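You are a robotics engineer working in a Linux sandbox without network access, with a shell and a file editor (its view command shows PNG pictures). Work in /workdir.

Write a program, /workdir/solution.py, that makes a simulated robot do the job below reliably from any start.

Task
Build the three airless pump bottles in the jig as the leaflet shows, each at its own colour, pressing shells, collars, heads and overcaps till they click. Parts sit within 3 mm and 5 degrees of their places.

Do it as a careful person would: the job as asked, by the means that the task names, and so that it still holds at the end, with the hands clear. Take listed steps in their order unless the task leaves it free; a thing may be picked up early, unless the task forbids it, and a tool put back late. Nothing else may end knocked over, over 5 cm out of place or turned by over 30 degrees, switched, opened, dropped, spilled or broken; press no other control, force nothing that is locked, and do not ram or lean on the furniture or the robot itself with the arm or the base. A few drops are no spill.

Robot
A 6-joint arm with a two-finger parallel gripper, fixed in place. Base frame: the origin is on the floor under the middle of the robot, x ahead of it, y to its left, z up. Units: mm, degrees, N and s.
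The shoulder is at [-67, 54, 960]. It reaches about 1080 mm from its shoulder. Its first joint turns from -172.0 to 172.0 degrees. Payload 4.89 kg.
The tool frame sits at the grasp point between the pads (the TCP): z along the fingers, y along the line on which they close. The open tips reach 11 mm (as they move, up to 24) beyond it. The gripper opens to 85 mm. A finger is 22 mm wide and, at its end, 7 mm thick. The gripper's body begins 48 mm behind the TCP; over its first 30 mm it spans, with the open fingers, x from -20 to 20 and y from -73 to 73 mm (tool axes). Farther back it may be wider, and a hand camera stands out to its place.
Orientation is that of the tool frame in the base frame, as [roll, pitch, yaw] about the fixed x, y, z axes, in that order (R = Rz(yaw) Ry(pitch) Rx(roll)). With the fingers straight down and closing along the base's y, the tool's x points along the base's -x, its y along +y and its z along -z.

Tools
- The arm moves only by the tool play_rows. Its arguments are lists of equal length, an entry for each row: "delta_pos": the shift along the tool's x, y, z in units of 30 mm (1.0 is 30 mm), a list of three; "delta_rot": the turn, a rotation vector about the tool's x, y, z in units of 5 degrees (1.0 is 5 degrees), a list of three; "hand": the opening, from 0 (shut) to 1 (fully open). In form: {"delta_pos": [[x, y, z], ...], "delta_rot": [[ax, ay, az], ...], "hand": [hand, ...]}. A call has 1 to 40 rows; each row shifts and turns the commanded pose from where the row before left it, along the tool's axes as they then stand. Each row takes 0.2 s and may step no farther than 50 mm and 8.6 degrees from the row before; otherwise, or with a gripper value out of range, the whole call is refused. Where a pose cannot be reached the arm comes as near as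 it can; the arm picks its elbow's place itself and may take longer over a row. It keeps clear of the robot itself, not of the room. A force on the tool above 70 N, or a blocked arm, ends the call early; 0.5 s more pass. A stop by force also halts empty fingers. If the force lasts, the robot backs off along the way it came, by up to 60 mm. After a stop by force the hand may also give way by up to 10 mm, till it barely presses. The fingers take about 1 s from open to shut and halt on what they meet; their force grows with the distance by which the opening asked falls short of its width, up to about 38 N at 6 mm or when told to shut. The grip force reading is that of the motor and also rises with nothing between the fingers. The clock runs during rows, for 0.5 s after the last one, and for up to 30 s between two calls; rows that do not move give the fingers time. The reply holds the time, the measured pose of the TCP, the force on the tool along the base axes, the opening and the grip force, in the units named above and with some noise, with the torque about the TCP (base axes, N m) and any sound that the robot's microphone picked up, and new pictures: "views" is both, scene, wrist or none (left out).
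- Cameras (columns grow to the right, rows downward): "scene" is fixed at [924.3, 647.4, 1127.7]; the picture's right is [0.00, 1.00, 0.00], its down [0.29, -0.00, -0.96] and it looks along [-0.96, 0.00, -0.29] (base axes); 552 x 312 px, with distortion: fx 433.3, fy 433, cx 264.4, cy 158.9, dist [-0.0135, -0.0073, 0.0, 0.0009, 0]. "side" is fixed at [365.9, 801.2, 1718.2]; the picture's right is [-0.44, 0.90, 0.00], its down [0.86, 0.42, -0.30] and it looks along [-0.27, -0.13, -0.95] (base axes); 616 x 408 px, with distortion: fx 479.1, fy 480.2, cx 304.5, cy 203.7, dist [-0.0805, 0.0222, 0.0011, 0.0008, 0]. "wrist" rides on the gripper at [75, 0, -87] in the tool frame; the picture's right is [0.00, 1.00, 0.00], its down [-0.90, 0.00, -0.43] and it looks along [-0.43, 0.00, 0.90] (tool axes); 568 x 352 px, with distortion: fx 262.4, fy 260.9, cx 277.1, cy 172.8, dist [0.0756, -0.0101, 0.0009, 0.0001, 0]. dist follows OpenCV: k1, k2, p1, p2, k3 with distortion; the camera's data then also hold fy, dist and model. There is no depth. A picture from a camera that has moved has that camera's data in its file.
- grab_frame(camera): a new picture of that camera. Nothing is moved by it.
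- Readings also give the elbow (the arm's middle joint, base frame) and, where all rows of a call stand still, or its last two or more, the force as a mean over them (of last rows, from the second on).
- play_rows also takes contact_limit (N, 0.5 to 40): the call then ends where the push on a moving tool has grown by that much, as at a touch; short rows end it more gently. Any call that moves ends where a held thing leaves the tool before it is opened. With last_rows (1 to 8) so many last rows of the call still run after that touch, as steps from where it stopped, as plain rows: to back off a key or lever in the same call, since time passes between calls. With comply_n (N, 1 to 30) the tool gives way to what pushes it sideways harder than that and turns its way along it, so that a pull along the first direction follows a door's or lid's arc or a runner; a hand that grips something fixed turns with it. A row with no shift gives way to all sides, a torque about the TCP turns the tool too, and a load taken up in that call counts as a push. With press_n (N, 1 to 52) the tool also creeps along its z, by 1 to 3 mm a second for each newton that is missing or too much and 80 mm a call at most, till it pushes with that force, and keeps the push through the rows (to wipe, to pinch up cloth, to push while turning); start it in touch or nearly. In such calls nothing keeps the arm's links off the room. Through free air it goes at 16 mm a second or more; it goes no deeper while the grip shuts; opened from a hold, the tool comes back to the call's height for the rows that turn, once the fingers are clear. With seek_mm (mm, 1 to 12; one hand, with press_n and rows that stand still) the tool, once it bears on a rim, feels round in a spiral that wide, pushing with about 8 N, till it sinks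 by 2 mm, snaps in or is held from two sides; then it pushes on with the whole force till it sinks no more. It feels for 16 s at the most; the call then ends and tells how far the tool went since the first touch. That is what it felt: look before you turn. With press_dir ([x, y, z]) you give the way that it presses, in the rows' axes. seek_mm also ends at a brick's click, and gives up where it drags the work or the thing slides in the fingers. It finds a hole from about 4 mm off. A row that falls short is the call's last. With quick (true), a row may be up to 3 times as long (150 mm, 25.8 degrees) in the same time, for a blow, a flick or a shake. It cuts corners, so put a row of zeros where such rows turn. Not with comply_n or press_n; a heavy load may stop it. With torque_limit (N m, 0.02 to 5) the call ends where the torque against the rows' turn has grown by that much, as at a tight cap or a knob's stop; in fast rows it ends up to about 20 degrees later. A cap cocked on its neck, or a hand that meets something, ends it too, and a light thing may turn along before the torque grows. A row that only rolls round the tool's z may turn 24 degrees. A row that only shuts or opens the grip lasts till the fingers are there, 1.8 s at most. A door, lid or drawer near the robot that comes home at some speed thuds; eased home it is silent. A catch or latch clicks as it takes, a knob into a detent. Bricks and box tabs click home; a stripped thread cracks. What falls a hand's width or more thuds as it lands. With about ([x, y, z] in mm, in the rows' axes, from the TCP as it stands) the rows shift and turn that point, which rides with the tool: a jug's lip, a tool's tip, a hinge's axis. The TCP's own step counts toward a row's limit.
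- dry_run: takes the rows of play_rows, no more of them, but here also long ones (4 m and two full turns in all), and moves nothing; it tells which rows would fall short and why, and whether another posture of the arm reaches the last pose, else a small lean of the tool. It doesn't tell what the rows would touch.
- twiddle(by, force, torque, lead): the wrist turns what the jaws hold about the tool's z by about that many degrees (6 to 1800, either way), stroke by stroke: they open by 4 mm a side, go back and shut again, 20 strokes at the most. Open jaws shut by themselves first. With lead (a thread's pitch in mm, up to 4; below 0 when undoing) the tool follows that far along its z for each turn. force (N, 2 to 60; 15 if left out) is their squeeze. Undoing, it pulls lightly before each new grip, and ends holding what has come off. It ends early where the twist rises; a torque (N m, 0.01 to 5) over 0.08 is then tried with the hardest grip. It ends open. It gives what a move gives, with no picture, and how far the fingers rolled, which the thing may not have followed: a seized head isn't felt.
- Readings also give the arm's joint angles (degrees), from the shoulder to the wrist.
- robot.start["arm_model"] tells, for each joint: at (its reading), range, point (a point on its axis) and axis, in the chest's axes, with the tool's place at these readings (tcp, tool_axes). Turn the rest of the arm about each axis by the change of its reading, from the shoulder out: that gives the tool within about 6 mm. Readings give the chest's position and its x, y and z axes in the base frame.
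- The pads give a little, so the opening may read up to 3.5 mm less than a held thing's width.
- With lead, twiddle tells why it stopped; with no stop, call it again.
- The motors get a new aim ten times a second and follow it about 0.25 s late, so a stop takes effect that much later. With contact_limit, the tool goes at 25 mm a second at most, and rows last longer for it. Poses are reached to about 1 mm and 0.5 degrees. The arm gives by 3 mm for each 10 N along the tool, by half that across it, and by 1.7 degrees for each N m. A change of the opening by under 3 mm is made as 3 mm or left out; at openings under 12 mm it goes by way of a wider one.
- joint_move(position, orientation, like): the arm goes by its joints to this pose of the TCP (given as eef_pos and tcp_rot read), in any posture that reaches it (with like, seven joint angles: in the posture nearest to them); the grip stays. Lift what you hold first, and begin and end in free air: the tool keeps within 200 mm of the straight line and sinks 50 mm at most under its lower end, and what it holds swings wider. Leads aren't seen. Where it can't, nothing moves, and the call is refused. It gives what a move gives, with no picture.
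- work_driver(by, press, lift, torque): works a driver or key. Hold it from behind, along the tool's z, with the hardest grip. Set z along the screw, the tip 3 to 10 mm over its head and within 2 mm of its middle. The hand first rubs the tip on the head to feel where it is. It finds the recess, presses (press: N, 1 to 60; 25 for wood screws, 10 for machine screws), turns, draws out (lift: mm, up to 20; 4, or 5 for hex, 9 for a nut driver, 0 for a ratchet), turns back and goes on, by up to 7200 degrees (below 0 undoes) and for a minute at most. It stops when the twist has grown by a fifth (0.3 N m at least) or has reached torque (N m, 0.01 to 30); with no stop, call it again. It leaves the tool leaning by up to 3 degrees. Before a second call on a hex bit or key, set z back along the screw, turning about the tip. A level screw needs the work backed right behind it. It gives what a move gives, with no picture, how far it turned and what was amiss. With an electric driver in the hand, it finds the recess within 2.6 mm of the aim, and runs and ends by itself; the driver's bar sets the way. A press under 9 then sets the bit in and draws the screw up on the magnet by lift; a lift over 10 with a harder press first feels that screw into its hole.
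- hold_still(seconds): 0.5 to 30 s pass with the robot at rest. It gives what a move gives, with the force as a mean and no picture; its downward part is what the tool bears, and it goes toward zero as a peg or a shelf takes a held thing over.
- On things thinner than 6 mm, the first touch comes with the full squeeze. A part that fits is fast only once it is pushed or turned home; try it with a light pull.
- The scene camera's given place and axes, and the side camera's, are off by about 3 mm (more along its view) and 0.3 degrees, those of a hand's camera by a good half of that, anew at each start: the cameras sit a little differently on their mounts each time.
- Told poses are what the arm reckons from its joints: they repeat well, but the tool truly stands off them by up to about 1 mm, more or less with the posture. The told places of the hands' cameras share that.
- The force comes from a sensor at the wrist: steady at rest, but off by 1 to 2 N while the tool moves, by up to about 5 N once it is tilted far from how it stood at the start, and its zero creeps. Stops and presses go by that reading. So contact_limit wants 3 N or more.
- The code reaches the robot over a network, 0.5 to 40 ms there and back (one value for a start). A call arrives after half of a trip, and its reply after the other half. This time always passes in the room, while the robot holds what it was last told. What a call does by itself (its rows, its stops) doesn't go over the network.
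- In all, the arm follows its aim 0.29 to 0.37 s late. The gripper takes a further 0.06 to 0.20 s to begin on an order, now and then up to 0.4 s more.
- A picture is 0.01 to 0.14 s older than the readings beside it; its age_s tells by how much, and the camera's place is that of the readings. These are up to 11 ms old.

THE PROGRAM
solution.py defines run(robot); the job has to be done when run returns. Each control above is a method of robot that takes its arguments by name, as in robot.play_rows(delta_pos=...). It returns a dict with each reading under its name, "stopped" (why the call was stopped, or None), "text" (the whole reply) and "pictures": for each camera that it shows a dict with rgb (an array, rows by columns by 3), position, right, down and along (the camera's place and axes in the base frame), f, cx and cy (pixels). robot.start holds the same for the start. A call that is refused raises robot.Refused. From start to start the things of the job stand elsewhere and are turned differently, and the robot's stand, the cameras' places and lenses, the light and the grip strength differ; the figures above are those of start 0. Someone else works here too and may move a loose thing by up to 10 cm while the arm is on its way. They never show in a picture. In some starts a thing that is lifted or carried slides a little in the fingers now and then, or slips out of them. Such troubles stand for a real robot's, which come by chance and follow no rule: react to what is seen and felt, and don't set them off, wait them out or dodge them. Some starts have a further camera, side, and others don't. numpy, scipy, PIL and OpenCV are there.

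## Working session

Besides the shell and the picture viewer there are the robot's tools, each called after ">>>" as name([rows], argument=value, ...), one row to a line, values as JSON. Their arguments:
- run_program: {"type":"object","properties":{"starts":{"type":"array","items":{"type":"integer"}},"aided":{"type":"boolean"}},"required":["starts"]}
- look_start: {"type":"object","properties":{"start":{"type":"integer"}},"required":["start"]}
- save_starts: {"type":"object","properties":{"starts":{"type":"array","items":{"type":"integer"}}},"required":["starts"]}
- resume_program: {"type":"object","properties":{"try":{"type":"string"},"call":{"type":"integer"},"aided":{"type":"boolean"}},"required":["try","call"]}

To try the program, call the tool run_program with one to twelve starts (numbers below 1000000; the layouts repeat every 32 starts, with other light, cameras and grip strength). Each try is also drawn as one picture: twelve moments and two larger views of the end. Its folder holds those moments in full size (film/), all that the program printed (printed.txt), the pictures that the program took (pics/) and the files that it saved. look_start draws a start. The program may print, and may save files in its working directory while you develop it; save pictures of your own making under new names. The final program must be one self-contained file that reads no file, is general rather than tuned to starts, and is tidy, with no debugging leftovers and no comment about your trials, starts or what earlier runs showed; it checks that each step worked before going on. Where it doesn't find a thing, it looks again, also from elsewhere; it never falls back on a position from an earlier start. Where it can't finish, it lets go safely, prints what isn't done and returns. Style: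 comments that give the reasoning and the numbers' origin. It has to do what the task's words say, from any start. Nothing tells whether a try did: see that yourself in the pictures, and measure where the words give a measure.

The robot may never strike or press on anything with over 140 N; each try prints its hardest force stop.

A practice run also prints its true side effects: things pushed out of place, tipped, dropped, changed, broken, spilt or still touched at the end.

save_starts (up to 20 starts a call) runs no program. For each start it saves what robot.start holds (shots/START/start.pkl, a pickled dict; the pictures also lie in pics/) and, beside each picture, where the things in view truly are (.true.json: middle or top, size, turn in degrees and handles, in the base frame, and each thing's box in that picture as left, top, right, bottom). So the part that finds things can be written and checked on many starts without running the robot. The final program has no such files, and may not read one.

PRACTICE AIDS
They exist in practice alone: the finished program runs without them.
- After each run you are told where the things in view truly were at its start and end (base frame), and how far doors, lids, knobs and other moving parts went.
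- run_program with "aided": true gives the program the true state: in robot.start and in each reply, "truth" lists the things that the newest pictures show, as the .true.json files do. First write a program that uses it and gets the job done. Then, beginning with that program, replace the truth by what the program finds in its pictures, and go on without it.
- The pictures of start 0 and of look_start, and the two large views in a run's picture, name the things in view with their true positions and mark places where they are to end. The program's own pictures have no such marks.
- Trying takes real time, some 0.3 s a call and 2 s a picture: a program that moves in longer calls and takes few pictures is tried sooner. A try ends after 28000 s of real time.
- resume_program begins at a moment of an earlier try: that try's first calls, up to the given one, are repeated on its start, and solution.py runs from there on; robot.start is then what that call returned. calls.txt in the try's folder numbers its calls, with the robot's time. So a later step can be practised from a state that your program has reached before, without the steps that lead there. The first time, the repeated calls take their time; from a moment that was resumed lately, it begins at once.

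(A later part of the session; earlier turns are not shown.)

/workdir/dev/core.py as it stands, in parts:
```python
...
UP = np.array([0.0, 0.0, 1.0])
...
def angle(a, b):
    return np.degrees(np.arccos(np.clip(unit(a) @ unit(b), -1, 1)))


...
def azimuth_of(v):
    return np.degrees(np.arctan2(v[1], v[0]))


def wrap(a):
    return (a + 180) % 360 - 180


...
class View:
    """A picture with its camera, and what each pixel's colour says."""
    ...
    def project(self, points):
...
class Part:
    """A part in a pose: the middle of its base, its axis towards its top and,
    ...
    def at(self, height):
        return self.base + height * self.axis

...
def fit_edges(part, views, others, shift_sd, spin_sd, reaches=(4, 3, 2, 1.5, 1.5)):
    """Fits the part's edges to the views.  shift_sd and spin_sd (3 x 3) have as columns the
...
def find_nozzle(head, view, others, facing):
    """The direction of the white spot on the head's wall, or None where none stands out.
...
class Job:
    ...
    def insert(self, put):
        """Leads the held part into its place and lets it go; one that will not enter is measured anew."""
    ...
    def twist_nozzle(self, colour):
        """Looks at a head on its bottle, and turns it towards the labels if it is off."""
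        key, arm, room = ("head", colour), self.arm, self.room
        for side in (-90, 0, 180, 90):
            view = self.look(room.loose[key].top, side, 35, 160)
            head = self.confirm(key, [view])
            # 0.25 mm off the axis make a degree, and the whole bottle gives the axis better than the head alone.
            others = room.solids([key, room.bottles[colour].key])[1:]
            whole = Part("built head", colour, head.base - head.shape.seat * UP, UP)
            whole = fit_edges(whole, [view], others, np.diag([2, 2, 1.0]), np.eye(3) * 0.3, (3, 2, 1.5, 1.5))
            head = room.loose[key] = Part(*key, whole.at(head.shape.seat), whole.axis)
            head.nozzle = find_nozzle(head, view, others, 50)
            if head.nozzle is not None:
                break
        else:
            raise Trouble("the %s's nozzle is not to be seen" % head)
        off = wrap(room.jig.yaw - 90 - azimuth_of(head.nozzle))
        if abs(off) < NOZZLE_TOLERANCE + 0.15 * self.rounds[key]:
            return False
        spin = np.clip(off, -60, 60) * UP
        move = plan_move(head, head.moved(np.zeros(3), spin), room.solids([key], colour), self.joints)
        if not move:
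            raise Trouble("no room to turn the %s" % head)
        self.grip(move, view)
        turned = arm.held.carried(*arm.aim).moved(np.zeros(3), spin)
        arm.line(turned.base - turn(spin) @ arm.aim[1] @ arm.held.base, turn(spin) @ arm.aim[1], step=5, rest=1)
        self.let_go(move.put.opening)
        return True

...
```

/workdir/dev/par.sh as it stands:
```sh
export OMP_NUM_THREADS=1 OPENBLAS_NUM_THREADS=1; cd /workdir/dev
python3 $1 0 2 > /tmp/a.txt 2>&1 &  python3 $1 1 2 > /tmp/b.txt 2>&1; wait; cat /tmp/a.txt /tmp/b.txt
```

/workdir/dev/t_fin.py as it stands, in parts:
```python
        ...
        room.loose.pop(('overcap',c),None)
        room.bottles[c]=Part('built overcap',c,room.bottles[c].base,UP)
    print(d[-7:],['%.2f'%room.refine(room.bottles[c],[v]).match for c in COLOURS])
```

>>> run_program(starts=[1001,2022,3039,4044,5053,6066,7075,8080,9089,10106,11115,12128])

```text
start 1001: the program ran to its end; ended at 1160 s after 836 calls; force stops 0; side effects: none; picture: runs/022_start1001/film.png
truly, at the start (base frame, mm): pink bottle foot middle [506.0, 299.0, 759.0], turned -76.0 degrees; short refill middle [777.0, 491.0, 776.0], turned -44.0 degrees; teal bottle foot middle [576.0, 346.0, 759.0], turned -86.0 degrees; medium refill middle [710.0, 581.0, 782.0], turned 39.0 degrees; purple bottle foot middle [230.0, 319.0, 759.0], turned 31.0 degrees; long refill middle [371.0, 333.0, 792.0], turned 58.0 degrees; pink outer shell middle [208.0, 449.0, 766.0], turned -164.0 degrees; pink pump collar middle [652.0, 328.0, 767.0], turned 124.0 degrees; pink pump head middle [591.0, 427.0, 756.0], turned 42.0 degrees; pink overcap middle [342.0, 423.0, 763.0], turned 83.0 degrees; teal outer shell middle [388.0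, 489.0, 766.0], turned 28.0 degrees; teal pump collar middle [407.0, 419.0, 767.0], turned 153.0 degrees; teal pump head middle [510.0, 404.0, 756.0], turned 2.0 degrees; teal overcap middle [739.0, 411.0, 763.0], turned -141.0 degrees; purple outer shell middle [310.0, 530.0, 766.0], turned 48.0 degrees; purple pump collar middle [654.0, 410.0, 767.0], turned -16.0 degrees
truly, at the end (base frame, mm): pink bottle foot middle [476.0, 503.0, 771.0], turned -79.0 degrees; short refill middle [477.0, 503.0, 810.0], turned -89.0 degrees; teal bottle foot middle [556.0, 503.0, 771.0], turned -85.0 degrees; medium refill middle [556.0, 503.0, 816.0], turned -20.0 degrees; purple bottle foot middle [636.0, 502.0, 771.0], turned -44.0 degrees; long refill middle [636.0, 503.0, 826.0], turned -30.0 degrees; pink outer shell middle [476.0, 503.0, 802.0], turned -59.0 degrees; pink pump collar middle [476.0, 503.0, 839.0], turned 154.0 degrees; pink pump head middle [476.0, 503.0, 860.0], turned -1.0 degrees; pink overcap middle [476.0, 503.0, 858.0], turned 49.0 degrees; teal outer shell middle [556.0, 503.0, 808.0], turned -159.0 degrees; teal pump collar middle [556.0, 503.0, 851.0], turned 93.0 degrees; teal pump head middle [556.0, 503.0, 872.0], turned 1.0 degrees; teal overcap middle [556.0, 503.0, 870.0], turned -140.0 degrees; purple outer shell middle [636.0, 502.0, 818.0], turned -100.0 degrees; purple pump collar middle [636.0, 502.0, 871.0], turned -2.0 degrees
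All three bottles are built.

start 2022: the program ran to its end; ended at 1533 s after 917 calls; force stops 0; side effects: none; picture: runs/022_start2022/film.png
truly, at the start (base frame, mm): pink bottle foot middle [516.0, 615.0, 759.0], turned 1.0 degrees; short refill middle [676.0, 769.0, 776.0], turned -150.0 degrees; teal bottle foot middle [576.0, 539.0, 759.0], turned 133.0 degrees; medium refill middle [727.0, 706.0, 782.0], turned 26.0 degrees; purple bottle foot middle [378.0, 491.0, 759.0], turned 133.0 degrees; long refill middle [194.0, 606.0, 792.0], turned -162.0 degrees; pink outer shell middle [237.0, 695.0, 766.0], turned 4.0 degrees; pink pump collar middle [669.0, 518.0, 767.0], turned 0.0 degrees; pink pump head middle [611.0, 612.0, 756.0], turned 178.0 degrees; pink overcap middle [365.0, 594.0, 763.0], turned 0.0 degrees; teal outer shell middle [390.0, 673.0, 766.0], turned -164.0 degrees; teal pump collar middle [421.0, 597.0, 767.0], turned 112.0 degrees; teal pump head middle [512.0, 569.0, 756.0], turned -105.0 degrees; teal overcap middle [755.0, 591.0, 763.0], turned -83.0 degrees; purple outer shell middle [322.0, 754.0, 766.0], turned -31.0 degrees; purple pump collar middle [697.0, 595.0, 767.0], turned 104.0 degrees
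truly, at the end (base frame, mm): pink bottle foot middle [476.0, 702.0, 771.0], turned 96.0 degrees; short refill middle [476.0, 703.0, 810.0], turned 135.0 degrees; teal bottle foot middle [556.0, 702.0, 771.0], turned 177.0 degrees; medium refill middle [721.0, 775.0, 762.0], turned -131.0 degrees; purple bottle foot middle [636.0, 703.0, 771.0], turned -168.0 degrees; long refill middle [636.0, 703.0, 826.0], turned 153.0 degrees; pink outer shell middle [476.0, 702.0, 802.0], turned 3.0 degrees; pink pump collar middle [476.0, 702.0, 839.0], turned 14.0 degrees; pink pump head middle [476.0, 702.0, 860.0], turned 0.0 degrees; pink overcap middle [476.0, 702.0, 858.0], turned 15.0 degrees; teal outer shell middle [556.0, 702.0, 808.0], turned -70.0 degrees; teal pump collar middle [421.0, 597.0, 767.0], turned 112.0 degrees; teal pump head middle [512.0, 569.0, 756.0], turned -105.0 degrees; teal overcap middle [755.0, 591.0, 763.0], turned -83.0 degrees; purple outer shell middle [636.0, 703.0, 818.0], turned -85.0 degrees; purple pump collar middle [636.0, 703.0, 871.0], turned 119.0 degrees
Not done: the teal bottle lacks its refill and what follows (no way to grip it)

start 3039: the program ran to its end; ended at 1328 s after 954 calls; force stops 0; side effects: none; picture: runs/022_start3039/film.png
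truly, at the start (base frame, mm): pink bottle foot middle [501.0, 538.0, 759.0], turned 154.0 degrees; short refill middle [745.0, 772.0, 776.0], turned 28.0 degrees; teal bottle foot middle [593.0, 518.0, 759.0], turned 0.0 degrees; medium refill middle [565.0, 781.0, 782.0], turned -138.0 degrees; purple bottle foot middle [331.0, 474.0, 759.0], turned -174.0 degrees; long refill middle [226.0, 555.0, 792.0], turned 159.0 degrees; pink outer shell middle [220.0, 658.0, 766.0], turned 40.0 degrees; pink pump collar middle [665.0, 508.0, 767.0], turned -114.0 degrees; pink pump head middle [595.0, 564.0, 756.0], turned -83.0 degrees; pink overcap middle [360.0, 619.0, 763.0], turned 88.0 degrees; teal outer shell middle [372.0, 689.0, 766.0], turned -48.0 degrees; teal pump collar middle [441.0, 594.0, 767.0], turned 0.0 degrees; teal pump head middle [552.0, 617.0, 756.0], turned 168.0 degrees; teal overcap middle [765.0, 572.0, 763.0], turned 161.0 degrees; purple outer shell middle [309.0, 739.0, 766.0], turned 68.0 degrees; purple pump collar middle [656.0, 611.0, 767.0], turned 6.0 degrees
truly, at the end (base frame, mm): pink bottle foot middle [475.0, 702.0, 771.0], turned 139.0 degrees; short refill middle [476.0, 703.0, 810.0], turned 91.0 degrees; teal bottle foot middle [556.0, 703.0, 771.0], turned -12.0 degrees; medium refill middle [556.0, 703.0, 816.0], turned -119.0 degrees; purple bottle foot middle [636.0, 702.0, 771.0], turned 142.0 degrees; long refill middle [636.0, 702.0, 826.0], turned 115.0 degrees; pink outer shell middle [475.0, 702.0, 802.0], turned -42.0 degrees; pink pump collar middle [475.0, 702.0, 839.0], turned -109.0 degrees; pink pump head middle [475.0, 702.0, 860.0], turned 0.0 degrees; pink overcap middle [475.0, 702.0, 858.0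], turned 57.0 degrees; teal outer shell middle [556.0, 703.0, 808.0], turned -52.0 degrees; teal pump collar middle [556.0, 703.0, 851.0], turned -42.0 degrees; teal pump head middle [556.0, 703.0, 872.0], turned 0.0 degrees; teal overcap middle [556.0, 703.0, 870.0], turned 176.0 degrees; purple outer shell middle [636.0, 702.0, 818.0], turned -78.0 degrees; purple pump collar middle [636.0, 702.0, 871.0], turned -22.0 degrees
All three bottles are built.

start 4044: the program ran to its end; ended at 1342 s after 930 calls; force stops 0; side effects: none; picture: runs/022_start4044/film.png
truly, at the start (base frame, mm): pink bottle foot middle [-7.0, 816.0, 759.0], turned 134.0 degrees; short refill middle [207.0, 902.0, 776.0], turned -2.0 degrees; teal bottle foot middle [223.0, 718.0, 759.0], turned 42.0 degrees; medium refill middle [191.0, 983.0, 782.0], turned -49.0 degrees; purple bottle foot middle [72.0, 486.0, 759.0], turned 131.0 degrees; long refill middle [-113.0, 464.0, 792.0], turned -29.0 degrees; pink outer shell middle [-152.0, 541.0, 766.0], turned 176.0 degrees; pink pump collar middle [321.0, 757.0, 767.0], turned -82.0 degrees; pink pump head middle [146.0, 723.0, 756.0], turned -65.0 degrees; pink overcap middle [15.0, 572.0, 763.0], turned 45.0 degrees; teal outer shell middle [-9.0, 641.0, 766.0], turned -115.0 degrees; teal pump collar middle [92.0, 607.0, 767.0], turned 91.0 degrees; teal pump head middle [164.0, 669.0, 756.0], turned -74.0 degrees; teal overcap middle [284.0, 841.0, 763.0], turned 45.0 degrees; purple outer shell middle [-61.0, 684.0, 766.0], turned 99.0 degrees; purple pump collar middle [194.0, 775.0, 767.0], turned 20.0 degrees
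truly, at the end (base frame, mm): pink bottle foot middle [17.0, 727.0, 771.0], turned 151.0 degrees; short refill middle [17.0, 728.0, 810.0], turned 47.0 degrees; teal bottle foot middle [73.0, 784.0, 771.0], turned 60.0 degrees; medium refill middle [73.0, 784.0, 816.0], turned 30.0 degrees; purple bottle foot middle [130.0, 840.0, 771.0], turned 166.0 degrees; long refill middle [130.0, 841.0, 826.0], turned -153.0 degrees; pink outer shell middle [17.0, 727.0, 802.0], turned -19.0 degrees; pink pump collar middle [17.0, 727.0, 839.0], turned -78.0 degrees; pink pump head middle [17.0, 727.0, 860.0], turned 45.0 degrees; pink overcap middle [17.0, 727.0, 858.0], turned 15.0 degrees; teal outer shell middle [73.0, 784.0, 808.0], turned -76.0 degrees; teal pump collar middle [73.0, 784.0, 851.0], turned 50.0 degrees; teal pump head middle [73.0, 784.0, 872.0], turned 45.0 degrees; teal overcap middle [73.0, 784.0, 870.0], turned 45.0 degrees; purple outer shell middle [130.0, 840.0, 818.0], turned -44.0 degrees; purple pump collar middle [130.0, 840.0, 871.0], turned 16.0 degrees
All three bottles are built.

start 5053: the program ran to its end; ended at 1304 s after 963 calls; force stops 0; side effects: none; picture: runs/022_start5053/film.png
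truly, at the start (base frame, mm): pink bottle foot middle [517.0, 518.0, 759.0], turned 0.0 degrees; short refill middle [571.0, 767.0, 776.0], turned 30.0 degrees; teal bottle foot middle [575.0, 524.0, 759.0], turned 126.0 degrees; medium refill middle [768.0, 739.0, 782.0], turned -49.0 degrees; purple bottle foot middle [364.0, 480.0, 759.0], turned -56.0 degrees; long refill middle [226.0, 677.0, 792.0], turned -85.0 degrees; pink outer shell middle [310.0, 742.0, 766.0], turned 5.0 degrees; pink pump collar middle [673.0, 504.0, 767.0], turned 131.0 degrees; pink pump head middle [593.0, 594.0, 756.0], turned 0.0 degrees; pink overcap middle [330.0, 620.0, 763.0], turned 86.0 degrees; teal outer shell middle [369.0, 691.0, 766.0], turned 54.0 degrees; teal pump collar middle [467.0, 578.0, 767.0], turned -106.0 degrees; teal pump head middle [533.0, 625.0, 756.0], turned -29.0 degrees; teal overcap middle [751.0, 623.0, 763.0], turned 79.0 degrees; purple outer shell middle [367.0, 763.0, 766.0], turned 170.0 degrees; purple pump collar middle [665.0, 583.0, 767.0], turned 170.0 degrees
truly, at the end (base frame, mm): pink bottle foot middle [476.0, 703.0, 771.0], turned 14.0 degrees; short refill middle [476.0, 703.0, 810.0], turned 44.0 degrees; teal bottle foot middle [555.0, 703.0, 771.0], turned 112.0 degrees; medium refill middle [556.0, 703.0, 816.0], turned 13.0 degrees; purple bottle foot middle [636.0, 702.0, 771.0], turned -101.0 degrees; long refill middle [636.0, 702.0, 826.0], turned -113.0 degrees; pink outer shell middle [476.0, 703.0, 802.0], turned -153.0 degrees; pink pump collar middle [476.0, 703.0, 839.0], turned 132.0 degrees; pink pump head middle [476.0, 703.0, 860.0], turned -1.0 degrees; pink overcap middle [476.0, 703.0, 858.0],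 turned 56.0 degrees; teal outer shell middle [555.0, 703.0, 808.0], turned -55.0 degrees; teal pump collar middle [555.0, 703.0, 851.0], turned -148.0 degrees; teal pump head middle [555.0, 703.0, 872.0], turned 0.0 degrees; teal overcap middle [555.0, 703.0, 870.0], turned 139.0 degrees; purple outer shell middle [636.0, 702.0, 818.0], turned -73.0 degrees; purple pump collar middle [636.0, 702.0, 871.0], turned 142.0 degrees
All three bottles are built.

start 6066: the program ran to its end; ended at 1413 s after 954 calls; force stops 0; side effects: none; picture: runs/022_start6066/film.png
truly, at the start (base frame, mm): pink bottle foot middle [202.0, 646.0, 759.0], turned -153.0 degrees; short refill middle [73.0, 906.0, 776.0], turned 121.0 degrees; teal bottle foot middle [301.0, 750.0, 759.0], turned 8.0 degrees; medium refill middle [260.0, 975.0, 782.0], turned 121.0 degrees; purple bottle foot middle [77.0, 486.0, 759.0], turned 71.0 degrees; long refill middle [-95.0, 537.0, 792.0], turned -93.0 degrees; pink outer shell middle [-141.0, 577.0, 766.0], turned -23.0 degrees; pink pump collar middle [335.0, 803.0, 767.0], turned -155.0 degrees; pink pump head middle [197.0, 728.0, 756.0], turned 137.0 degrees; pink overcap middle [47.0, 584.0, 763.0], turned -136.0 degrees; teal outer shell middle [-89.0, 675.0, 766.0], turned 143.0 degrees; teal pump collar middle [100.0, 639.0, 767.0], turned 3.0 degrees; teal pump head middle [158.0, 715.0, 756.0], turned 45.0 degrees; teal overcap middle [345.0, 884.0, 763.0], turned 75.0 degrees; purple outer shell middle [-48.0, 743.0, 766.0], turned 113.0 degrees; purple pump collar middle [247.0, 831.0, 767.0], turned 79.0 degrees
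truly, at the end (base frame, mm): pink bottle foot middle [52.0, 762.0, 771.0], turned -155.0 degrees; short refill middle [52.0, 763.0, 810.0], turned -152.0 degrees; teal bottle foot middle [109.0, 819.0, 771.0], turned 38.0 degrees; medium refill middle [109.0, 819.0, 816.0], turned -165.0 degrees; purple bottle foot middle [165.0, 875.0, 771.0], turned 116.0 degrees; long refill middle [166.0, 875.0, 826.0], turned -123.0 degrees; pink outer shell middle [52.0, 762.0, 802.0], turned -119.0 degrees; pink pump collar middle [52.0, 762.0, 839.0], turned -128.0 degrees; pink pump head middle [52.0, 762.0, 860.0], turned 45.0 degrees; pink overcap middle [52.0, 762.0, 858.0], turned -166.0 degrees; teal outer shell middle [109.0, 819.0, 808.0], turned -41.0 degrees; teal pump collar middle [109.0, 819.0, 851.0], turned 47.0 degrees; teal pump head middle [109.0, 819.0, 872.0], turned 46.0 degrees; teal overcap middle [109.0, 819.0, 870.0], turned 150.0 degrees; purple outer shell middle [165.0, 875.0, 818.0], turned -39.0 degrees; purple pump collar middle [165.0, 875.0, 871.0], turned 79.0 degrees
All three bottles are built.

start 7075: the program ran to its end; ended at 1220 s after 899 calls; force stops 0; side effects: none; picture: runs/022_start7075/film.png
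truly, at the start (base frame, mm): pink bottle foot middle [176.0, 626.0, 759.0], turned 45.0 degrees; short refill middle [-6.0, 793.0, 776.0], turned -178.0 degrees; teal bottle foot middle [223.0, 699.0, 759.0], turned -54.0 degrees; medium refill middle [120.0, 946.0, 782.0], turned 69.0 degrees; purple bottle foot middle [126.0, 511.0, 759.0], turned -125.0 degrees; long refill middle [-43.0, 452.0, 792.0], turned -86.0 degrees; pink outer shell middle [-167.0, 543.0, 766.0], turned -9.0 degrees; pink pump collar middle [283.0, 733.0, 767.0], turned 45.0 degrees; pink pump head middle [152.0, 755.0, 756.0], turned 138.0 degrees; pink overcap middle [15.0, 572.0, 763.0], turned 45.0 degrees; teal outer shell middle [-39.0, 626.0, 780.0], turned 45.0 degrees; teal pump collar middle [42.0, 620.0, 767.0], turned -122.0 degrees; teal pump head middle [132.0, 647.0, 756.0], turned 109.0 degrees; teal overcap middle [279.0, 887.0, 763.0], turned -28.0 degrees; purple outer shell middle [-99.0, 658.0, 766.0], turned -47.0 degrees; purple pump collar middle [225.0, 816.0, 767.0], turned -27.0 degrees
truly, at the end (base frame, mm): pink bottle foot middle [17.0, 727.0, 771.0], turned 34.0 degrees; short refill middle [17.0, 728.0, 810.0], turned 156.0 degrees; teal bottle foot middle [73.0, 784.0, 771.0], turned -56.0 degrees; medium refill middle [73.0, 784.0, 816.0], turned 11.0 degrees; purple bottle foot middle [130.0, 840.0, 771.0], turned -79.0 degrees; long refill middle [130.0, 841.0, 826.0], turned -161.0 degrees; pink outer shell middle [17.0, 727.0, 802.0], turned -144.0 degrees; pink pump collar middle [17.0, 727.0, 839.0], turned 34.0 degrees; pink pump head middle [17.0, 727.0, 860.0], turned 45.0 degrees; pink overcap middle [17.0, 727.0, 858.0], turned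 20.0 degrees; teal outer shell middle [73.0, 784.0, 808.0], turned 29.0 degrees; teal pump collar middle [73.0, 784.0, 851.0], turned 148.0 degrees; teal pump head middle [73.0, 784.0, 872.0], turned 45.0 degrees; teal overcap middle [73.0, 784.0, 870.0], turned 17.0 degrees; purple outer shell middle [130.0, 840.0, 818.0], turned -20.0 degrees; purple pump collar middle [130.0, 840.0, 871.0], turned -46.0 degrees
All three bottles are built.

start 8080: the program ran to its end; ended at 1593 s after 980 calls; force stops 0; side effects: none; picture: runs/022_start8080/film.png
truly, at the start (base frame, mm): pink bottle foot middle [767.0, 107.0, 759.0], turned 84.0 degrees; short refill middle [690.0, 114.0, 776.0], turned 178.0 degrees; teal bottle foot middle [819.0, 177.0, 759.0], turned 11.0 degrees; medium refill middle [820.0, 243.0, 782.0], turned 161.0 degrees; purple bottle foot middle [501.0, 430.0, 756.0], turned -153.0 degrees; long refill middle [839.0, 626.0, 792.0], turned -119.0 degrees; pink outer shell middle [708.0, 634.0, 766.0], turned -5.0 degrees; pink pump collar middle [553.0, 197.0, 767.0], turned -82.0 degrees; pink pump head middle [652.0, 242.0, 756.0], turned -159.0 degrees; pink overcap middle [660.0, 458.0, 763.0], turned -112.0 degrees; teal outer shell middle [720.0, 485.0, 780.0], turned -90.0 degrees; teal pump collar middle [650.0, 385.0, 767.0], turned -48.0 degrees; teal pump head middle [644.0, 333.0, 756.0], turned -90.0 degrees; teal overcap middle [621.0, 71.0, 763.0], turned -75.0 degrees; purple outer shell middle [820.0, 526.0, 766.0], turned -12.0 degrees; purple pump collar middle [644.0, 181.0, 767.0], turned -90.0 degrees
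truly, at the end (base frame, mm): pink bottle foot middle [753.0, 375.0, 771.0], turned 56.0 degrees; short refill middle [754.0, 375.0, 810.0], turned -150.0 degrees; teal bottle foot middle [753.0, 295.0, 771.0], turned 56.0 degrees; medium refill middle [754.0, 295.0, 816.0], turned 161.0 degrees; purple bottle foot middle [753.0, 215.0, 771.0], turned 121.0 degrees; long refill middle [754.0, 214.0, 826.0], turned -54.0 degrees; pink outer shell middle [753.0, 375.0, 802.0], turned -123.0 degrees; pink pump collar middle [753.0, 375.0, 839.0], turned -66.0 degrees; pink pump head middle [753.0, 375.0, 860.0], turned -90.0 degrees; pink overcap middle [753.0, 375.0, 858.0], turned -126.0 degrees; teal outer shell middle [753.0, 295.0, 808.0], turned -120.0 degrees; teal pump collar middle [753.0, 295.0, 851.0], turned -3.0 degrees; teal pump head middle [753.0, 295.0, 872.0], turned -91.0 degrees; teal overcap middle [753.0, 295.0, 870.0], turned -90.0 degrees; purple outer shell middle [753.0, 215.0, 818.0], turned -86.0 degrees; purple pump collar middle [753.0, 215.0, 871.0], turned -161.0 degrees
All three bottles are built.

start 9089: the program ran to its end; ended at 1227 s after 891 calls; force stops 0; side effects: none; picture: runs/022_start9089/film.png
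truly, at the start (base frame, mm): pink bottle foot middle [522.0, -297.0, 759.0], turned -141.0 degrees; short refill middle [474.0, -552.0, 776.0], turned -12.0 degrees; teal bottle foot middle [651.0, -509.0, 759.0], turned 138.0 degrees; medium refill middle [496.0, -630.0, 782.0], turned -135.0 degrees; purple bottle foot middle [607.0, -139.0, 759.0], turned 150.0 degrees; long refill middle [838.0, -212.0, 792.0], turned -2.0 degrees; pink outer shell middle [755.0, -253.0, 766.0], turned -17.0 degrees; pink pump collar middle [388.0, -415.0, 767.0], turned -135.0 degrees; pink pump head middle [460.0, -414.0, 756.0], turned -179.0 degrees; pink overcap middle [657.0, -254.0, 763.0], turned -135.0 degrees; teal outer shell middle [687.0, -308.0, 766.0], turned 60.0 degrees; teal pump collar middle [579.0, -248.0, 767.0], turned -53.0 degrees; teal pump head middle [550.0, -393.0, 756.0], turned -20.0 degrees; teal overcap middle [388.0, -523.0, 763.0], turned -135.0 degrees; purple outer shell middle [801.0, -323.0, 766.0], turned -73.0 degrees; purple pump collar middle [442.0, -469.0, 767.0], turned -135.0 degrees
truly, at the end (base frame, mm): pink bottle foot middle [656.0, -409.0, 771.0], turned -169.0 degrees; short refill middle [657.0, -409.0, 810.0], turned -24.0 degrees; teal bottle foot middle [599.0, -466.0, 771.0], turned 121.0 degrees; medium refill middle [600.0, -466.0, 816.0], turned -123.0 degrees; purple bottle foot middle [543.0, -522.0, 771.0], turned 88.0 degrees; long refill middle [543.0, -523.0, 826.0], turned -63.0 degrees; pink outer shell middle [656.0, -409.0, 802.0], turned 49.0 degrees; pink pump collar middle [656.0, -409.0, 839.0], turned -147.0 degrees; pink pump head middle [656.0, -409.0, 860.0], turned -134.0 degrees; pink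 overcap middle [656.0, -409.0, 858.0], turned -165.0 degrees; teal outer shell middle [599.0, -466.0, 808.0], turned 107.0 degrees; teal pump collar middle [599.0, -466.0, 851.0], turned -85.0 degrees; teal pump head middle [599.0, -466.0, 872.0], turned -134.0 degrees; teal overcap middle [599.0, -466.0, 870.0], turned -135.0 degrees; purple outer shell middle [543.0, -522.0, 818.0], turned -130.0 degrees; purple pump collar middle [543.0, -522.0, 871.0], turned -153.0 degrees
All three bottles are built.

start 10106: the program ran to its end; ended at 1207 s after 909 calls; force stops 0; side effects: none; picture: runs/022_start10106/film.png
truly, at the start (base frame, mm): pink bottle foot middle [506.0, 414.0, 759.0], turned -49.0 degrees; short refill middle [609.0, 665.0, 776.0], turned -49.0 degrees; teal bottle foot middle [593.0, 418.0, 759.0], turned 0.0 degrees; medium refill middle [676.0, 671.0, 782.0], turned -18.0 degrees; purple bottle foot middle [438.0, 382.0, 759.0], turned -168.0 degrees; long refill middle [210.0, 445.0, 792.0], turned -111.0 degrees; pink outer shell middle [207.0, 544.0, 766.0], turned 84.0 degrees; pink pump collar middle [669.0, 418.0, 767.0], turned 0.0 degrees; pink pump head middle [593.0, 520.0, 756.0], turned -35.0 degrees; pink overcap middle [365.0, 494.0, 763.0], turned 0.0 degrees; teal outer shell middle [365.0, 570.0, 780.0], turned 0.0 degrees; teal pump collar middle [433.0, 514.0, 767.0], turned 158.0 degrees; teal pump head middle [538.0, 484.0, 756.0], turned 44.0 degrees; teal overcap middle [722.0, 524.0, 763.0], turned -83.0 degrees; purple outer shell middle [350.0, 628.0, 766.0], turned 59.0 degrees; purple pump collar middle [669.0, 494.0, 767.0], turned 0.0 degrees
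truly, at the end (base frame, mm): pink bottle foot middle [475.0, 603.0, 771.0], turned -50.0 degrees; short refill middle [476.0, 603.0, 810.0], turned -139.0 degrees; teal bottle foot middle [556.0, 603.0, 771.0], turned -2.0 degrees; medium refill middle [556.0, 603.0, 816.0], turned 10.0 degrees; purple bottle foot middle [636.0, 603.0, 771.0], turned 148.0 degrees; long refill middle [637.0, 603.0, 826.0], turned 161.0 degrees; pink outer shell middle [475.0, 603.0, 802.0], turned -60.0 degrees; pink pump collar middle [475.0, 603.0, 839.0], turned 0.0 degrees; pink pump head middle [475.0, 603.0, 860.0], turned 0.0 degrees; pink overcap middle [475.0, 603.0, 858.0], turned -30.0 degrees; teal outer shell middle [556.0, 603.0, 808.0], turned -17.0 degrees; teal pump collar middle [556.0, 603.0, 851.0], turned 111.0 degrees; teal pump head middle [556.0, 603.0, 872.0], turned 1.0 degrees; teal overcap middle [556.0, 603.0, 870.0], turned -83.0 degrees; purple outer shell middle [636.0, 603.0, 818.0], turned -60.0 degrees; purple pump collar middle [636.0, 603.0, 871.0], turned 1.0 degrees
All three bottles are built.

start 11115: the program ran to its end; ended at 1436 s after 927 calls; force stops 0; side effects: none; picture: runs/022_start11115/film.png
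truly, at the start (base frame, mm): pink bottle foot middle [592.0, -364.0, 759.0], turned 175.0 degrees; short refill middle [681.0, -612.0, 776.0], turned -137.0 degrees; teal bottle foot middle [568.0, -443.0, 759.0], turned -90.0 degrees; medium refill middle [825.0, -460.0, 782.0], turned 69.0 degrees; purple bottle foot middle [531.0, -277.0, 759.0], turned 81.0 degrees; long refill middle [908.0, -71.0, 754.0], turned 93.0 degrees; pink outer shell middle [716.0, -103.0, 766.0], turned 92.0 degrees; pink pump collar middle [568.0, -519.0, 767.0], turned -90.0 degrees; pink pump head middle [629.0, -465.0, 756.0], turned 8.0 degrees; pink overcap middle [606.0, -224.0, 763.0], turned -170.0 degrees; teal outer shell middle [739.0, -220.0, 766.0], turned 97.0 degrees; teal pump collar middle [644.0, -291.0, 767.0], turned -90.0 degrees; teal pump head middle [678.0, -371.0, 756.0], turned 125.0 degrees; teal overcap middle [626.0, -619.0, 763.0], turned -17.0 degrees; purple outer shell middle [796.0, -215.0, 790.0], turned -90.0 degrees; purple pump collar middle [644.0, -519.0, 767.0], turned -90.0 degrees
truly, at the end (base frame, mm): pink bottle foot middle [753.0, -325.0, 771.0], turned 169.0 degrees; short refill middle [754.0, -326.0, 810.0], turned -113.0 degrees; teal bottle foot middle [753.0, -405.0, 771.0], turned -104.0 degrees; medium refill middle [754.0, -405.0, 816.0], turned 115.0 degrees; purple bottle foot middle [753.0, -485.0, 771.0], turned 20.0 degrees; long refill middle [753.0, -486.0, 826.0], turned -180.0 degrees; pink outer shell middle [753.0, -325.0, 802.0], turned -173.0 degrees; pink pump collar middle [753.0, -325.0, 839.0], turned -140.0 degrees; pink pump head middle [753.0, -325.0, 860.0], turned -89.0 degrees; pink overcap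 middle [753.0, -325.0, 858.0], turned 161.0 degrees; teal outer shell middle [753.0, -405.0, 808.0], turned -134.0 degrees; teal pump collar middle [753.0, -405.0, 851.0], turned -120.0 degrees; teal pump head middle [753.0, -405.0, 872.0], turned -92.0 degrees; teal overcap middle [753.0, -405.0, 870.0], turned -17.0 degrees; purple outer shell middle [753.0, -485.0, 818.0], turned -120.0 degrees; purple pump collar middle [753.0, -485.0, 871.0], turned -90.0 degrees
All three bottles are built.

start 12128: the program ran to its end; ended at 1265 s after 899 calls; force stops 0; side effects: none; picture: runs/022_start12128/film.png
truly, at the start (base frame, mm): pink bottle foot middle [141.0, 661.0, 759.0], turned 45.0 degrees; short refill middle [13.0, 905.0, 776.0], turned -28.0 degrees; teal bottle foot middle [194.0, 715.0, 759.0], turned 45.0 degrees; medium refill middle [-14.0, 856.0, 782.0], turned -10.0 degrees; purple bottle foot middle [131.0, 582.0, 759.0], turned 14.0 degrees; long refill middle [-191.0, 567.0, 792.0], turned -139.0 degrees; pink outer shell middle [-150.0, 604.0, 766.0], turned 99.0 degrees; pink pump collar middle [249.0, 745.0, 767.0], turned -136.0 degrees; pink pump head middle [141.0, 783.0, 756.0], turned 161.0 degrees; pink overcap middle [-52.0, 531.0, 763.0], turned -98.0 degrees; teal outer shell middle [-39.0, 673.0, 766.0], turned 132.0 degrees; teal pump collar middle [60.0, 689.0, 767.0], turned -9.0 degrees; teal pump head middle [112.0, 720.0, 756.0], turned 71.0 degrees; teal overcap middle [255.0, 906.0, 763.0], turned 172.0 degrees; purple outer shell middle [-110.0, 709.0, 766.0], turned 49.0 degrees; purple pump collar middle [194.0, 822.0, 767.0], turned 45.0 degrees
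truly, at the end (base frame, mm): pink bottle foot middle [-19.0, 762.0, 771.0], turned 43.0 degrees; short refill middle [-19.0, 763.0, 810.0], turned 89.0 degrees; teal bottle foot middle [37.0, 819.0, 771.0], turned 34.0 degrees; medium refill middle [37.0, 819.0, 816.0], turned -9.0 degrees; purple bottle foot middle [94.0, 876.0, 771.0], turned 55.0 degrees; long refill middle [95.0, 876.0, 826.0], turned 174.0 degrees; pink outer shell middle [-19.0, 762.0, 802.0], turned -4.0 degrees; pink pump collar middle [-19.0, 762.0, 839.0], turned -137.0 degrees; pink pump head middle [-19.0, 762.0, 860.0], turned 45.0 degrees; pink overcap middle [-19.0, 762.0, 858.0], turned -52.0 degrees; teal outer shell middle [37.0, 819.0, 808.0], turned -24.0 degrees; teal pump collar middle [37.0, 819.0, 851.0], turned -56.0 degrees; teal pump head middle [37.0, 819.0, 872.0], turned 46.0 degrees; teal overcap middle [37.0, 819.0, 870.0], turned -114.0 degrees; purple outer shell middle [94.0, 876.0, 818.0], turned -42.0 degrees; purple pump collar middle [94.0, 876.0, 871.0], turned 43.0 degrees
All three bottles are built.
```

```bash
cd /workdir; ls runs/022_start2022 runs/022_start2022/film; ls runs/022_start2022/pics | tail -3; grep -n -i "stop\|heard: [^s]\|thud" runs/022_start2022/calls.txt | cut -c1-200 | head -20; head -3 runs/022_start2022/calls.txt | cut -c1-300
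```

```text
runs/022_start2022:
calls.txt
film
film.png
pics
printed.txt
solution.py

runs/022_start2022/film:
00_0s.png
01_40s.png
02_117s.png
03_168s.png
04_252s.png
05_354s.png
06_540s.png
07_745s.png
08_967s.png
09_1131s.png
10_1324s.png
11_1533s.png
955_wrist.png
974_wrist.json
974_wrist.png
1 3.4 s play_rows
2 4.2 s play_rows
3 6.4 s play_rows
```

View /workdir/runs/022_start2022/film.png

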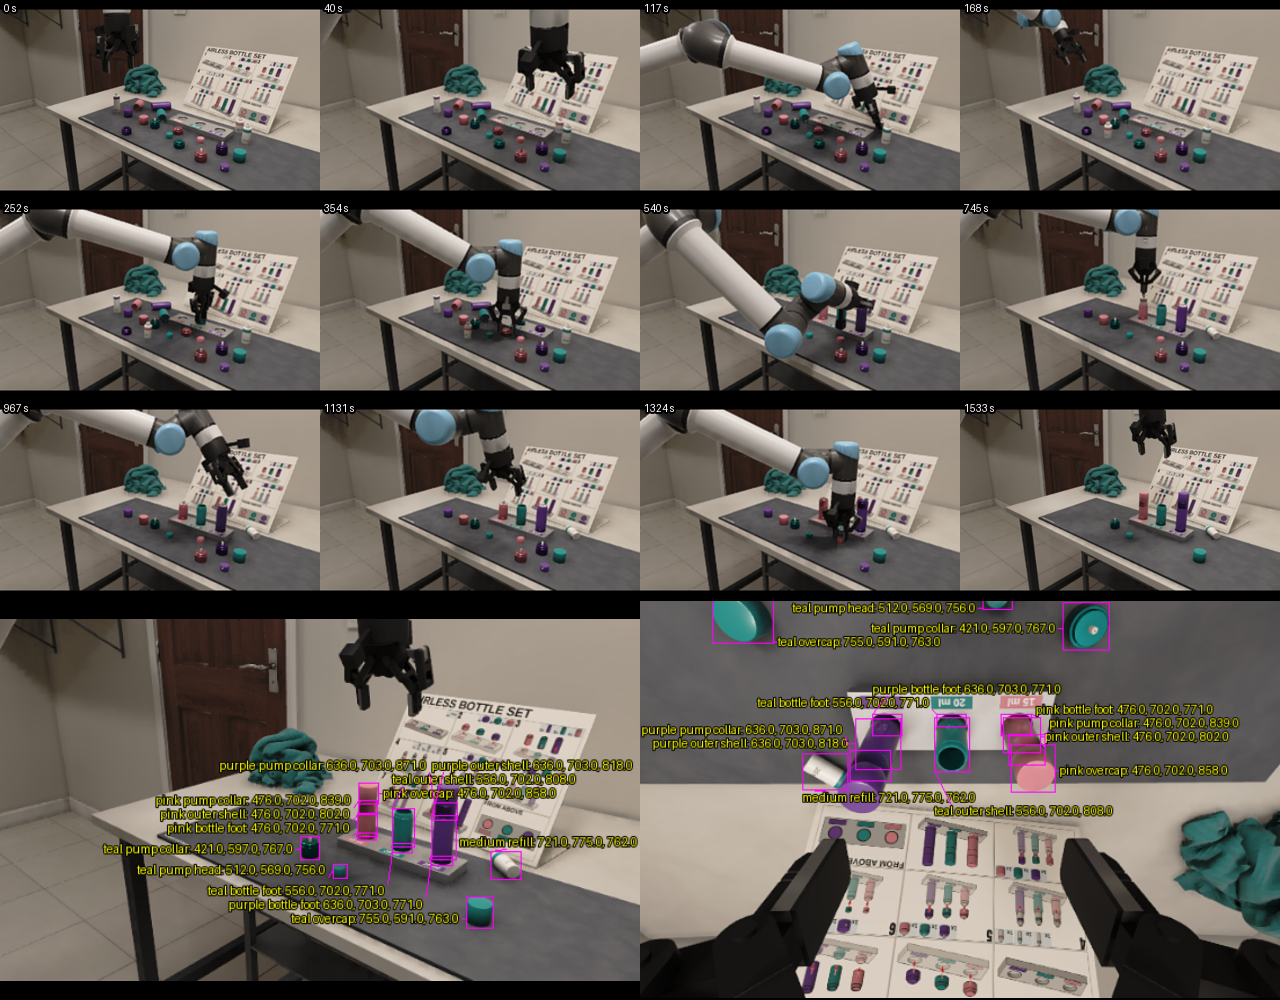

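```bash
cd /workdir; cat > dev/pics.py <<'E'
import sys,glob,json,cv2,numpy as np
d='/workdir/runs/'+sys.argv[1]; a,b=int(sys.argv[2]),int(sys.argv[3])
fs=sorted(glob.glob(d+'/pics/*_wrist.png'),key=lambda f:int(f.split('/')[-1][:-10]))
sel=[f for f in fs if a<=int(f.split('/')[-1][:-10])<=b]
print([int(f.split('/')[-1][:-10]) for f in sel])
if len(sys.argv)>4:
    ims=[]
    for f in sel[:int(sys.argv[4])]:
        im=cv2.resize(cv2.imread(f),(400,248)); cv2.putText(im,f.split('/')[-1][:-10],(4,16),0,.55,(0,255,255),2); ims.append(im)
    ims+=[ims[0]*0]*(-len(ims)%4)
    cv2.imwrite('/workdir/v/a.png',np.vstack([np.hstack(ims[k:k+4]) for k in range(0,len(ims),4)]))
E
awk '$2>530 && $2<760 && NR%12==0{printf "%s:%s ",$1,$2}' runs/022_start2022/calls.txt; echo; python3 dev/pics.py 022_start2022 330 520; cat runs/022_start2022/pics/955_wrist.json | head -c 500
```

```text
300:536.8 312:550.9 324:571.5 336:589.9 348:611.5 360:646.4 372:661.9 384:673.6 396:684.1 408:694.2 420:714.9 432:729.5 444:741.7 456:752.2 
[342, 358, 360, 373, 375, 377, 379, 382, 384, 386, 388, 390, 393, 395, 405, 425, 454, 457, 467, 486, 508, 510, 512, 514, 516, 518, 520]
{"position": [564.3, 631.8, 1035.3], "right": [-0.7055, 0.7087, 0.0001], "down": [0.5376, 0.5351, 0.6516], "along": [0.4618, 0.4597, -0.7585], "f": 262.4, "cx": 277.1, "cy": 172.8, "fy": 260.9, "dist": [0.0756, -0.0101, 0.0009, 0.0001, 0], "model": "radial", "age_s": 0.118}
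```

```bash
cd /workdir; python3 dev/pics.py 022_start2022 300 470 20
```

```text
[313, 315, 326, 342, 358, 360, 373, 375, 377, 379, 382, 384, 386, 388, 390, 393, 395, 405, 425, 454, 457, 467]
```

View /workdir/v/a.png

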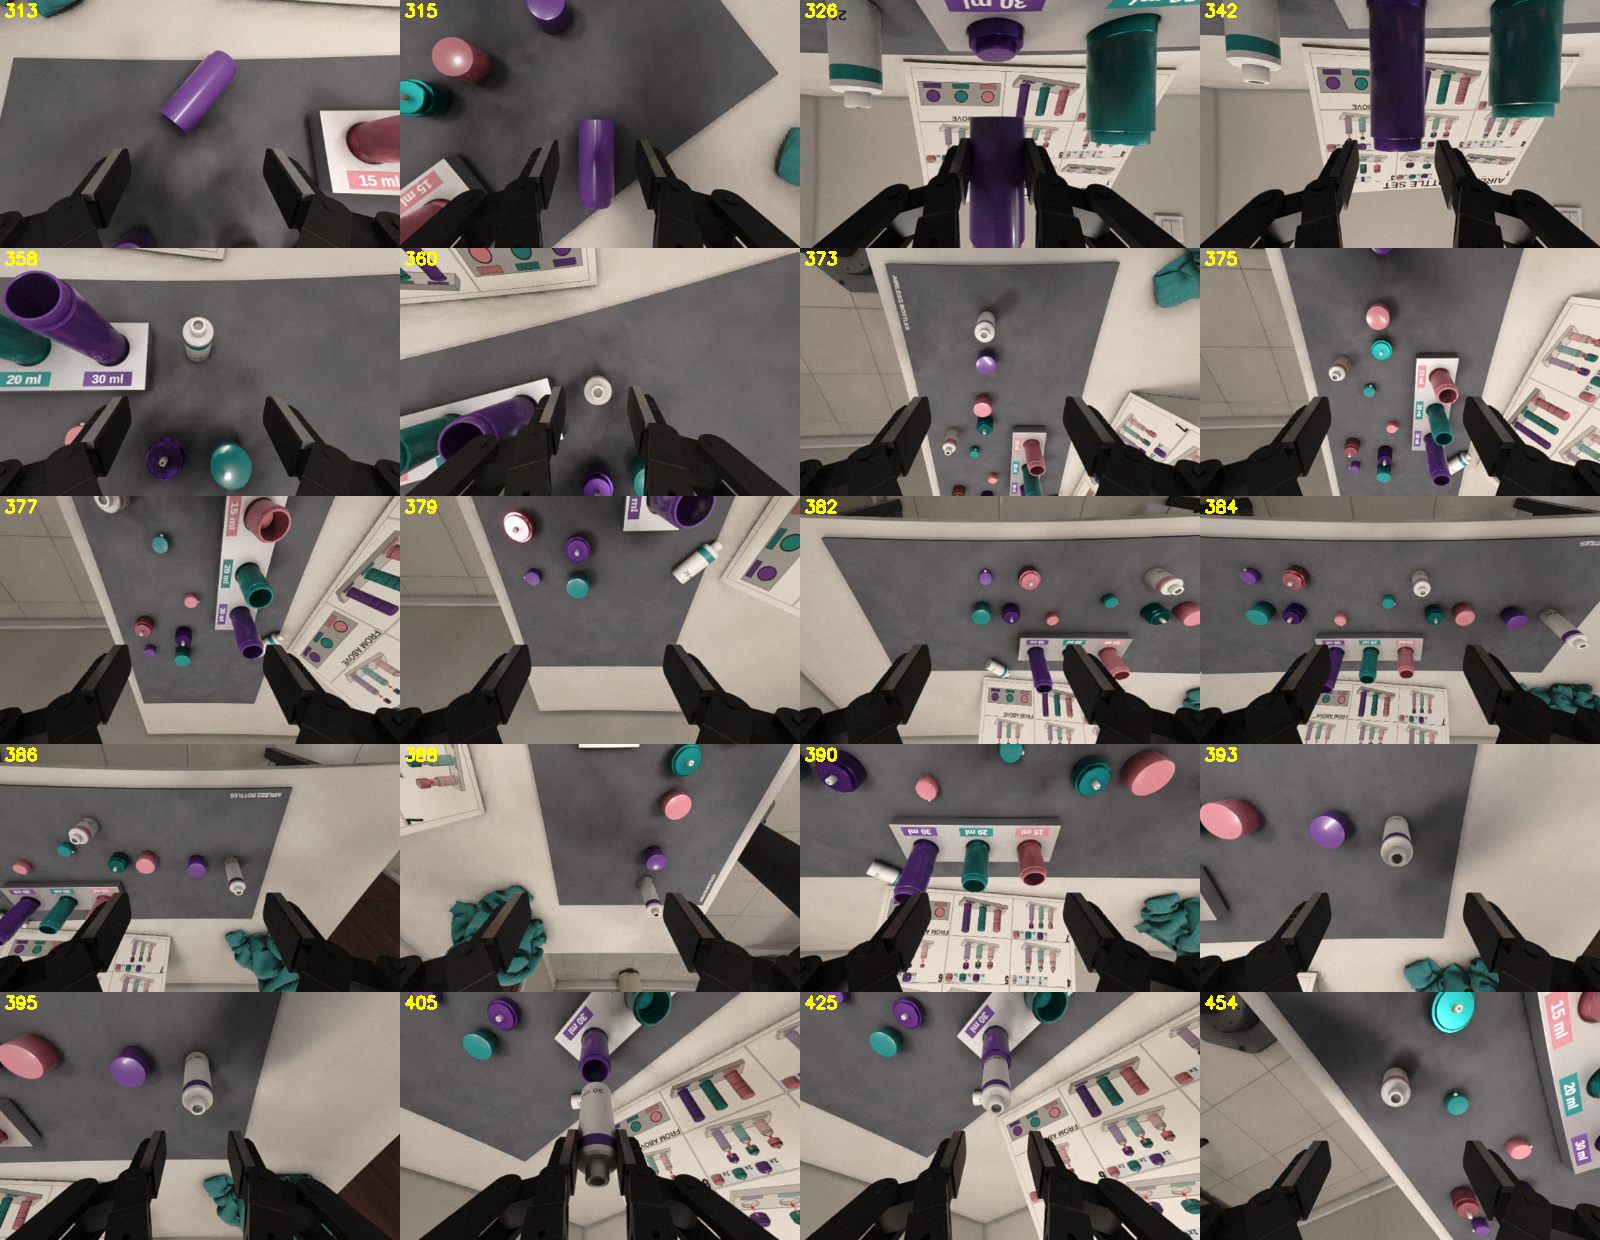

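```bash
cd /workdir; cat > dev/fin.py <<'E'
"""last wrist picture and last look at the purple nozzle, with the expected places drawn from the jig's true pockets"""
import sys,glob,json,cv2,numpy as np
sys.path.insert(0,'/workdir/dev')
from core import *
# run, pink pocket xy, purple pocket xy (true foot positions at the end)
runs=eval(sys.argv[1]); tiles=[]
for d,a,b in runs:
    fs=sorted(glob.glob('/workdir/runs/%s/pics/*_wrist.png'%d),key=lambda f:int(f.split('/')[-1][:-10]))
    yaw=round(azimuth_of(np.subtract(b,a))/45)*45
    def load(f):
        c=json.load(open(f[:-3]+'json')); c['rgb']=cv2.imread(f)[...,::-1]; return View(c),c['rgb']
    v,rgb=load(fs[-1]); base=np.array([*b,760.])
    w=fit_edges(Part('built overcap','purple',base,UP),[v],[],np.eye(3)*2,np.eye(3)*.3)
    cap=Part('overcap','purple',w.at(114),UP); cap2=fit_edges(cap,[v],[],np.diag([.3,.3,2]),np.eye(3)*.1)
    c=v.project(np.array([*np.mean([a,b],0),830.])); 
    t1=cv2.warpAffine(rgb[...,::-1].copy(),np.array([[1.1,0,130-1.1*c[0]],[0,1.1,75-1.1*c[1]]]),(260,150))
    top=base+140*UP; t2=np.zeros((150,130,3),np.uint8); off=None
    for f in fs[::-1]:
        j=json.load(open(f[:-3]+'json')); p=np.array(j['position'])
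        if min(abs(np.linalg.norm(p-top)-160),abs(np.linalg.norm(p-top)-220))<5 and angle(j['along'],top-p)<11:
            v,rgb=load(f); h=fit_edges(Part('built head','purple',base,UP),[v],[],np.eye(3)*2,np.eye(3)*.3)
            head=Part('head','purple',h.at(124),h.axis); n=find_nozzle(head,v,[],50)
            if n is None: continue
            off=wrap(azimuth_of(n)-yaw+90); c=v.project(head.middle)
            t2=cv2.warpAffine(rgb[...,::-1].copy(),np.array([[2.,0,65-2*c[0]],[0,2.,75-2*c[1]]]),(130,150)); break
    t=np.hstack([t1,t2]); t=(255*(t/255.)**.75).astype(np.uint8); cv2.putText(t,d[9:],(3,13),0,.45,(0,255,255),1); tiles.append(t)
    print(d,'bottle match %.2f'%w.match,'overcap off seat %.1f'%(cap2.base[2]-cap.base[2]),'nozzle off',None if off is None else round(float(off),1))
tiles+=[tiles[0]*0]*(-len(tiles)%3)
cv2.imwrite('/workdir/v/a.png',np.vstack([np.hstack(tiles[k:k+3]) for k in range(0,len(tiles),3)]))
E
python3 dev/fin.py "[('022_start%d'%s,a,b) for s,a,b in [(1001,(476,503),(636,502)),(3039,(475,702),(636,702)),(4044,(17,727),(130,840)),(5053,(476,703),(636,702)),(6066,(52,762),(165,875)),(7075,(17,727),(130,840)),(8080,(753,375),(753,215)),(9089,(656,-409),(543,-522)),(10106,(475,603),(636,603)),(11115,(753,-325),(753,-485)),(12128,(-19,762),(94,876))]]"
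```

```text
022_start1001 bottle match 0.69 overcap off seat -0.1 nozzle off -125.1
022_start3039 bottle match 0.70 overcap off seat -0.5 nozzle off 0.8
022_start4044 bottle match 0.67 overcap off seat -0.3 nozzle off 2.0
022_start5053 bottle match 0.66 overcap off seat 0.1 nozzle off -1.2
022_start6066 bottle match 0.67 overcap off seat -0.2 nozzle off -0.1
022_start7075 bottle match 0.66 overcap off seat -0.1 nozzle off -174.5
022_start8080 bottle match 0.70 overcap off seat -0.0 nozzle off -1.9
022_start9089 bottle match 0.73 overcap off seat -0.2 nozzle off -111.3
022_start10106 bottle match 0.77 overcap off seat -0.2 nozzle off -0.0
022_start11115 bottle match 0.72 overcap off seat -0.3 nozzle off -137.7
022_start12128 bottle match 0.69 overcap off seat -0.1 nozzle off -2.8
```

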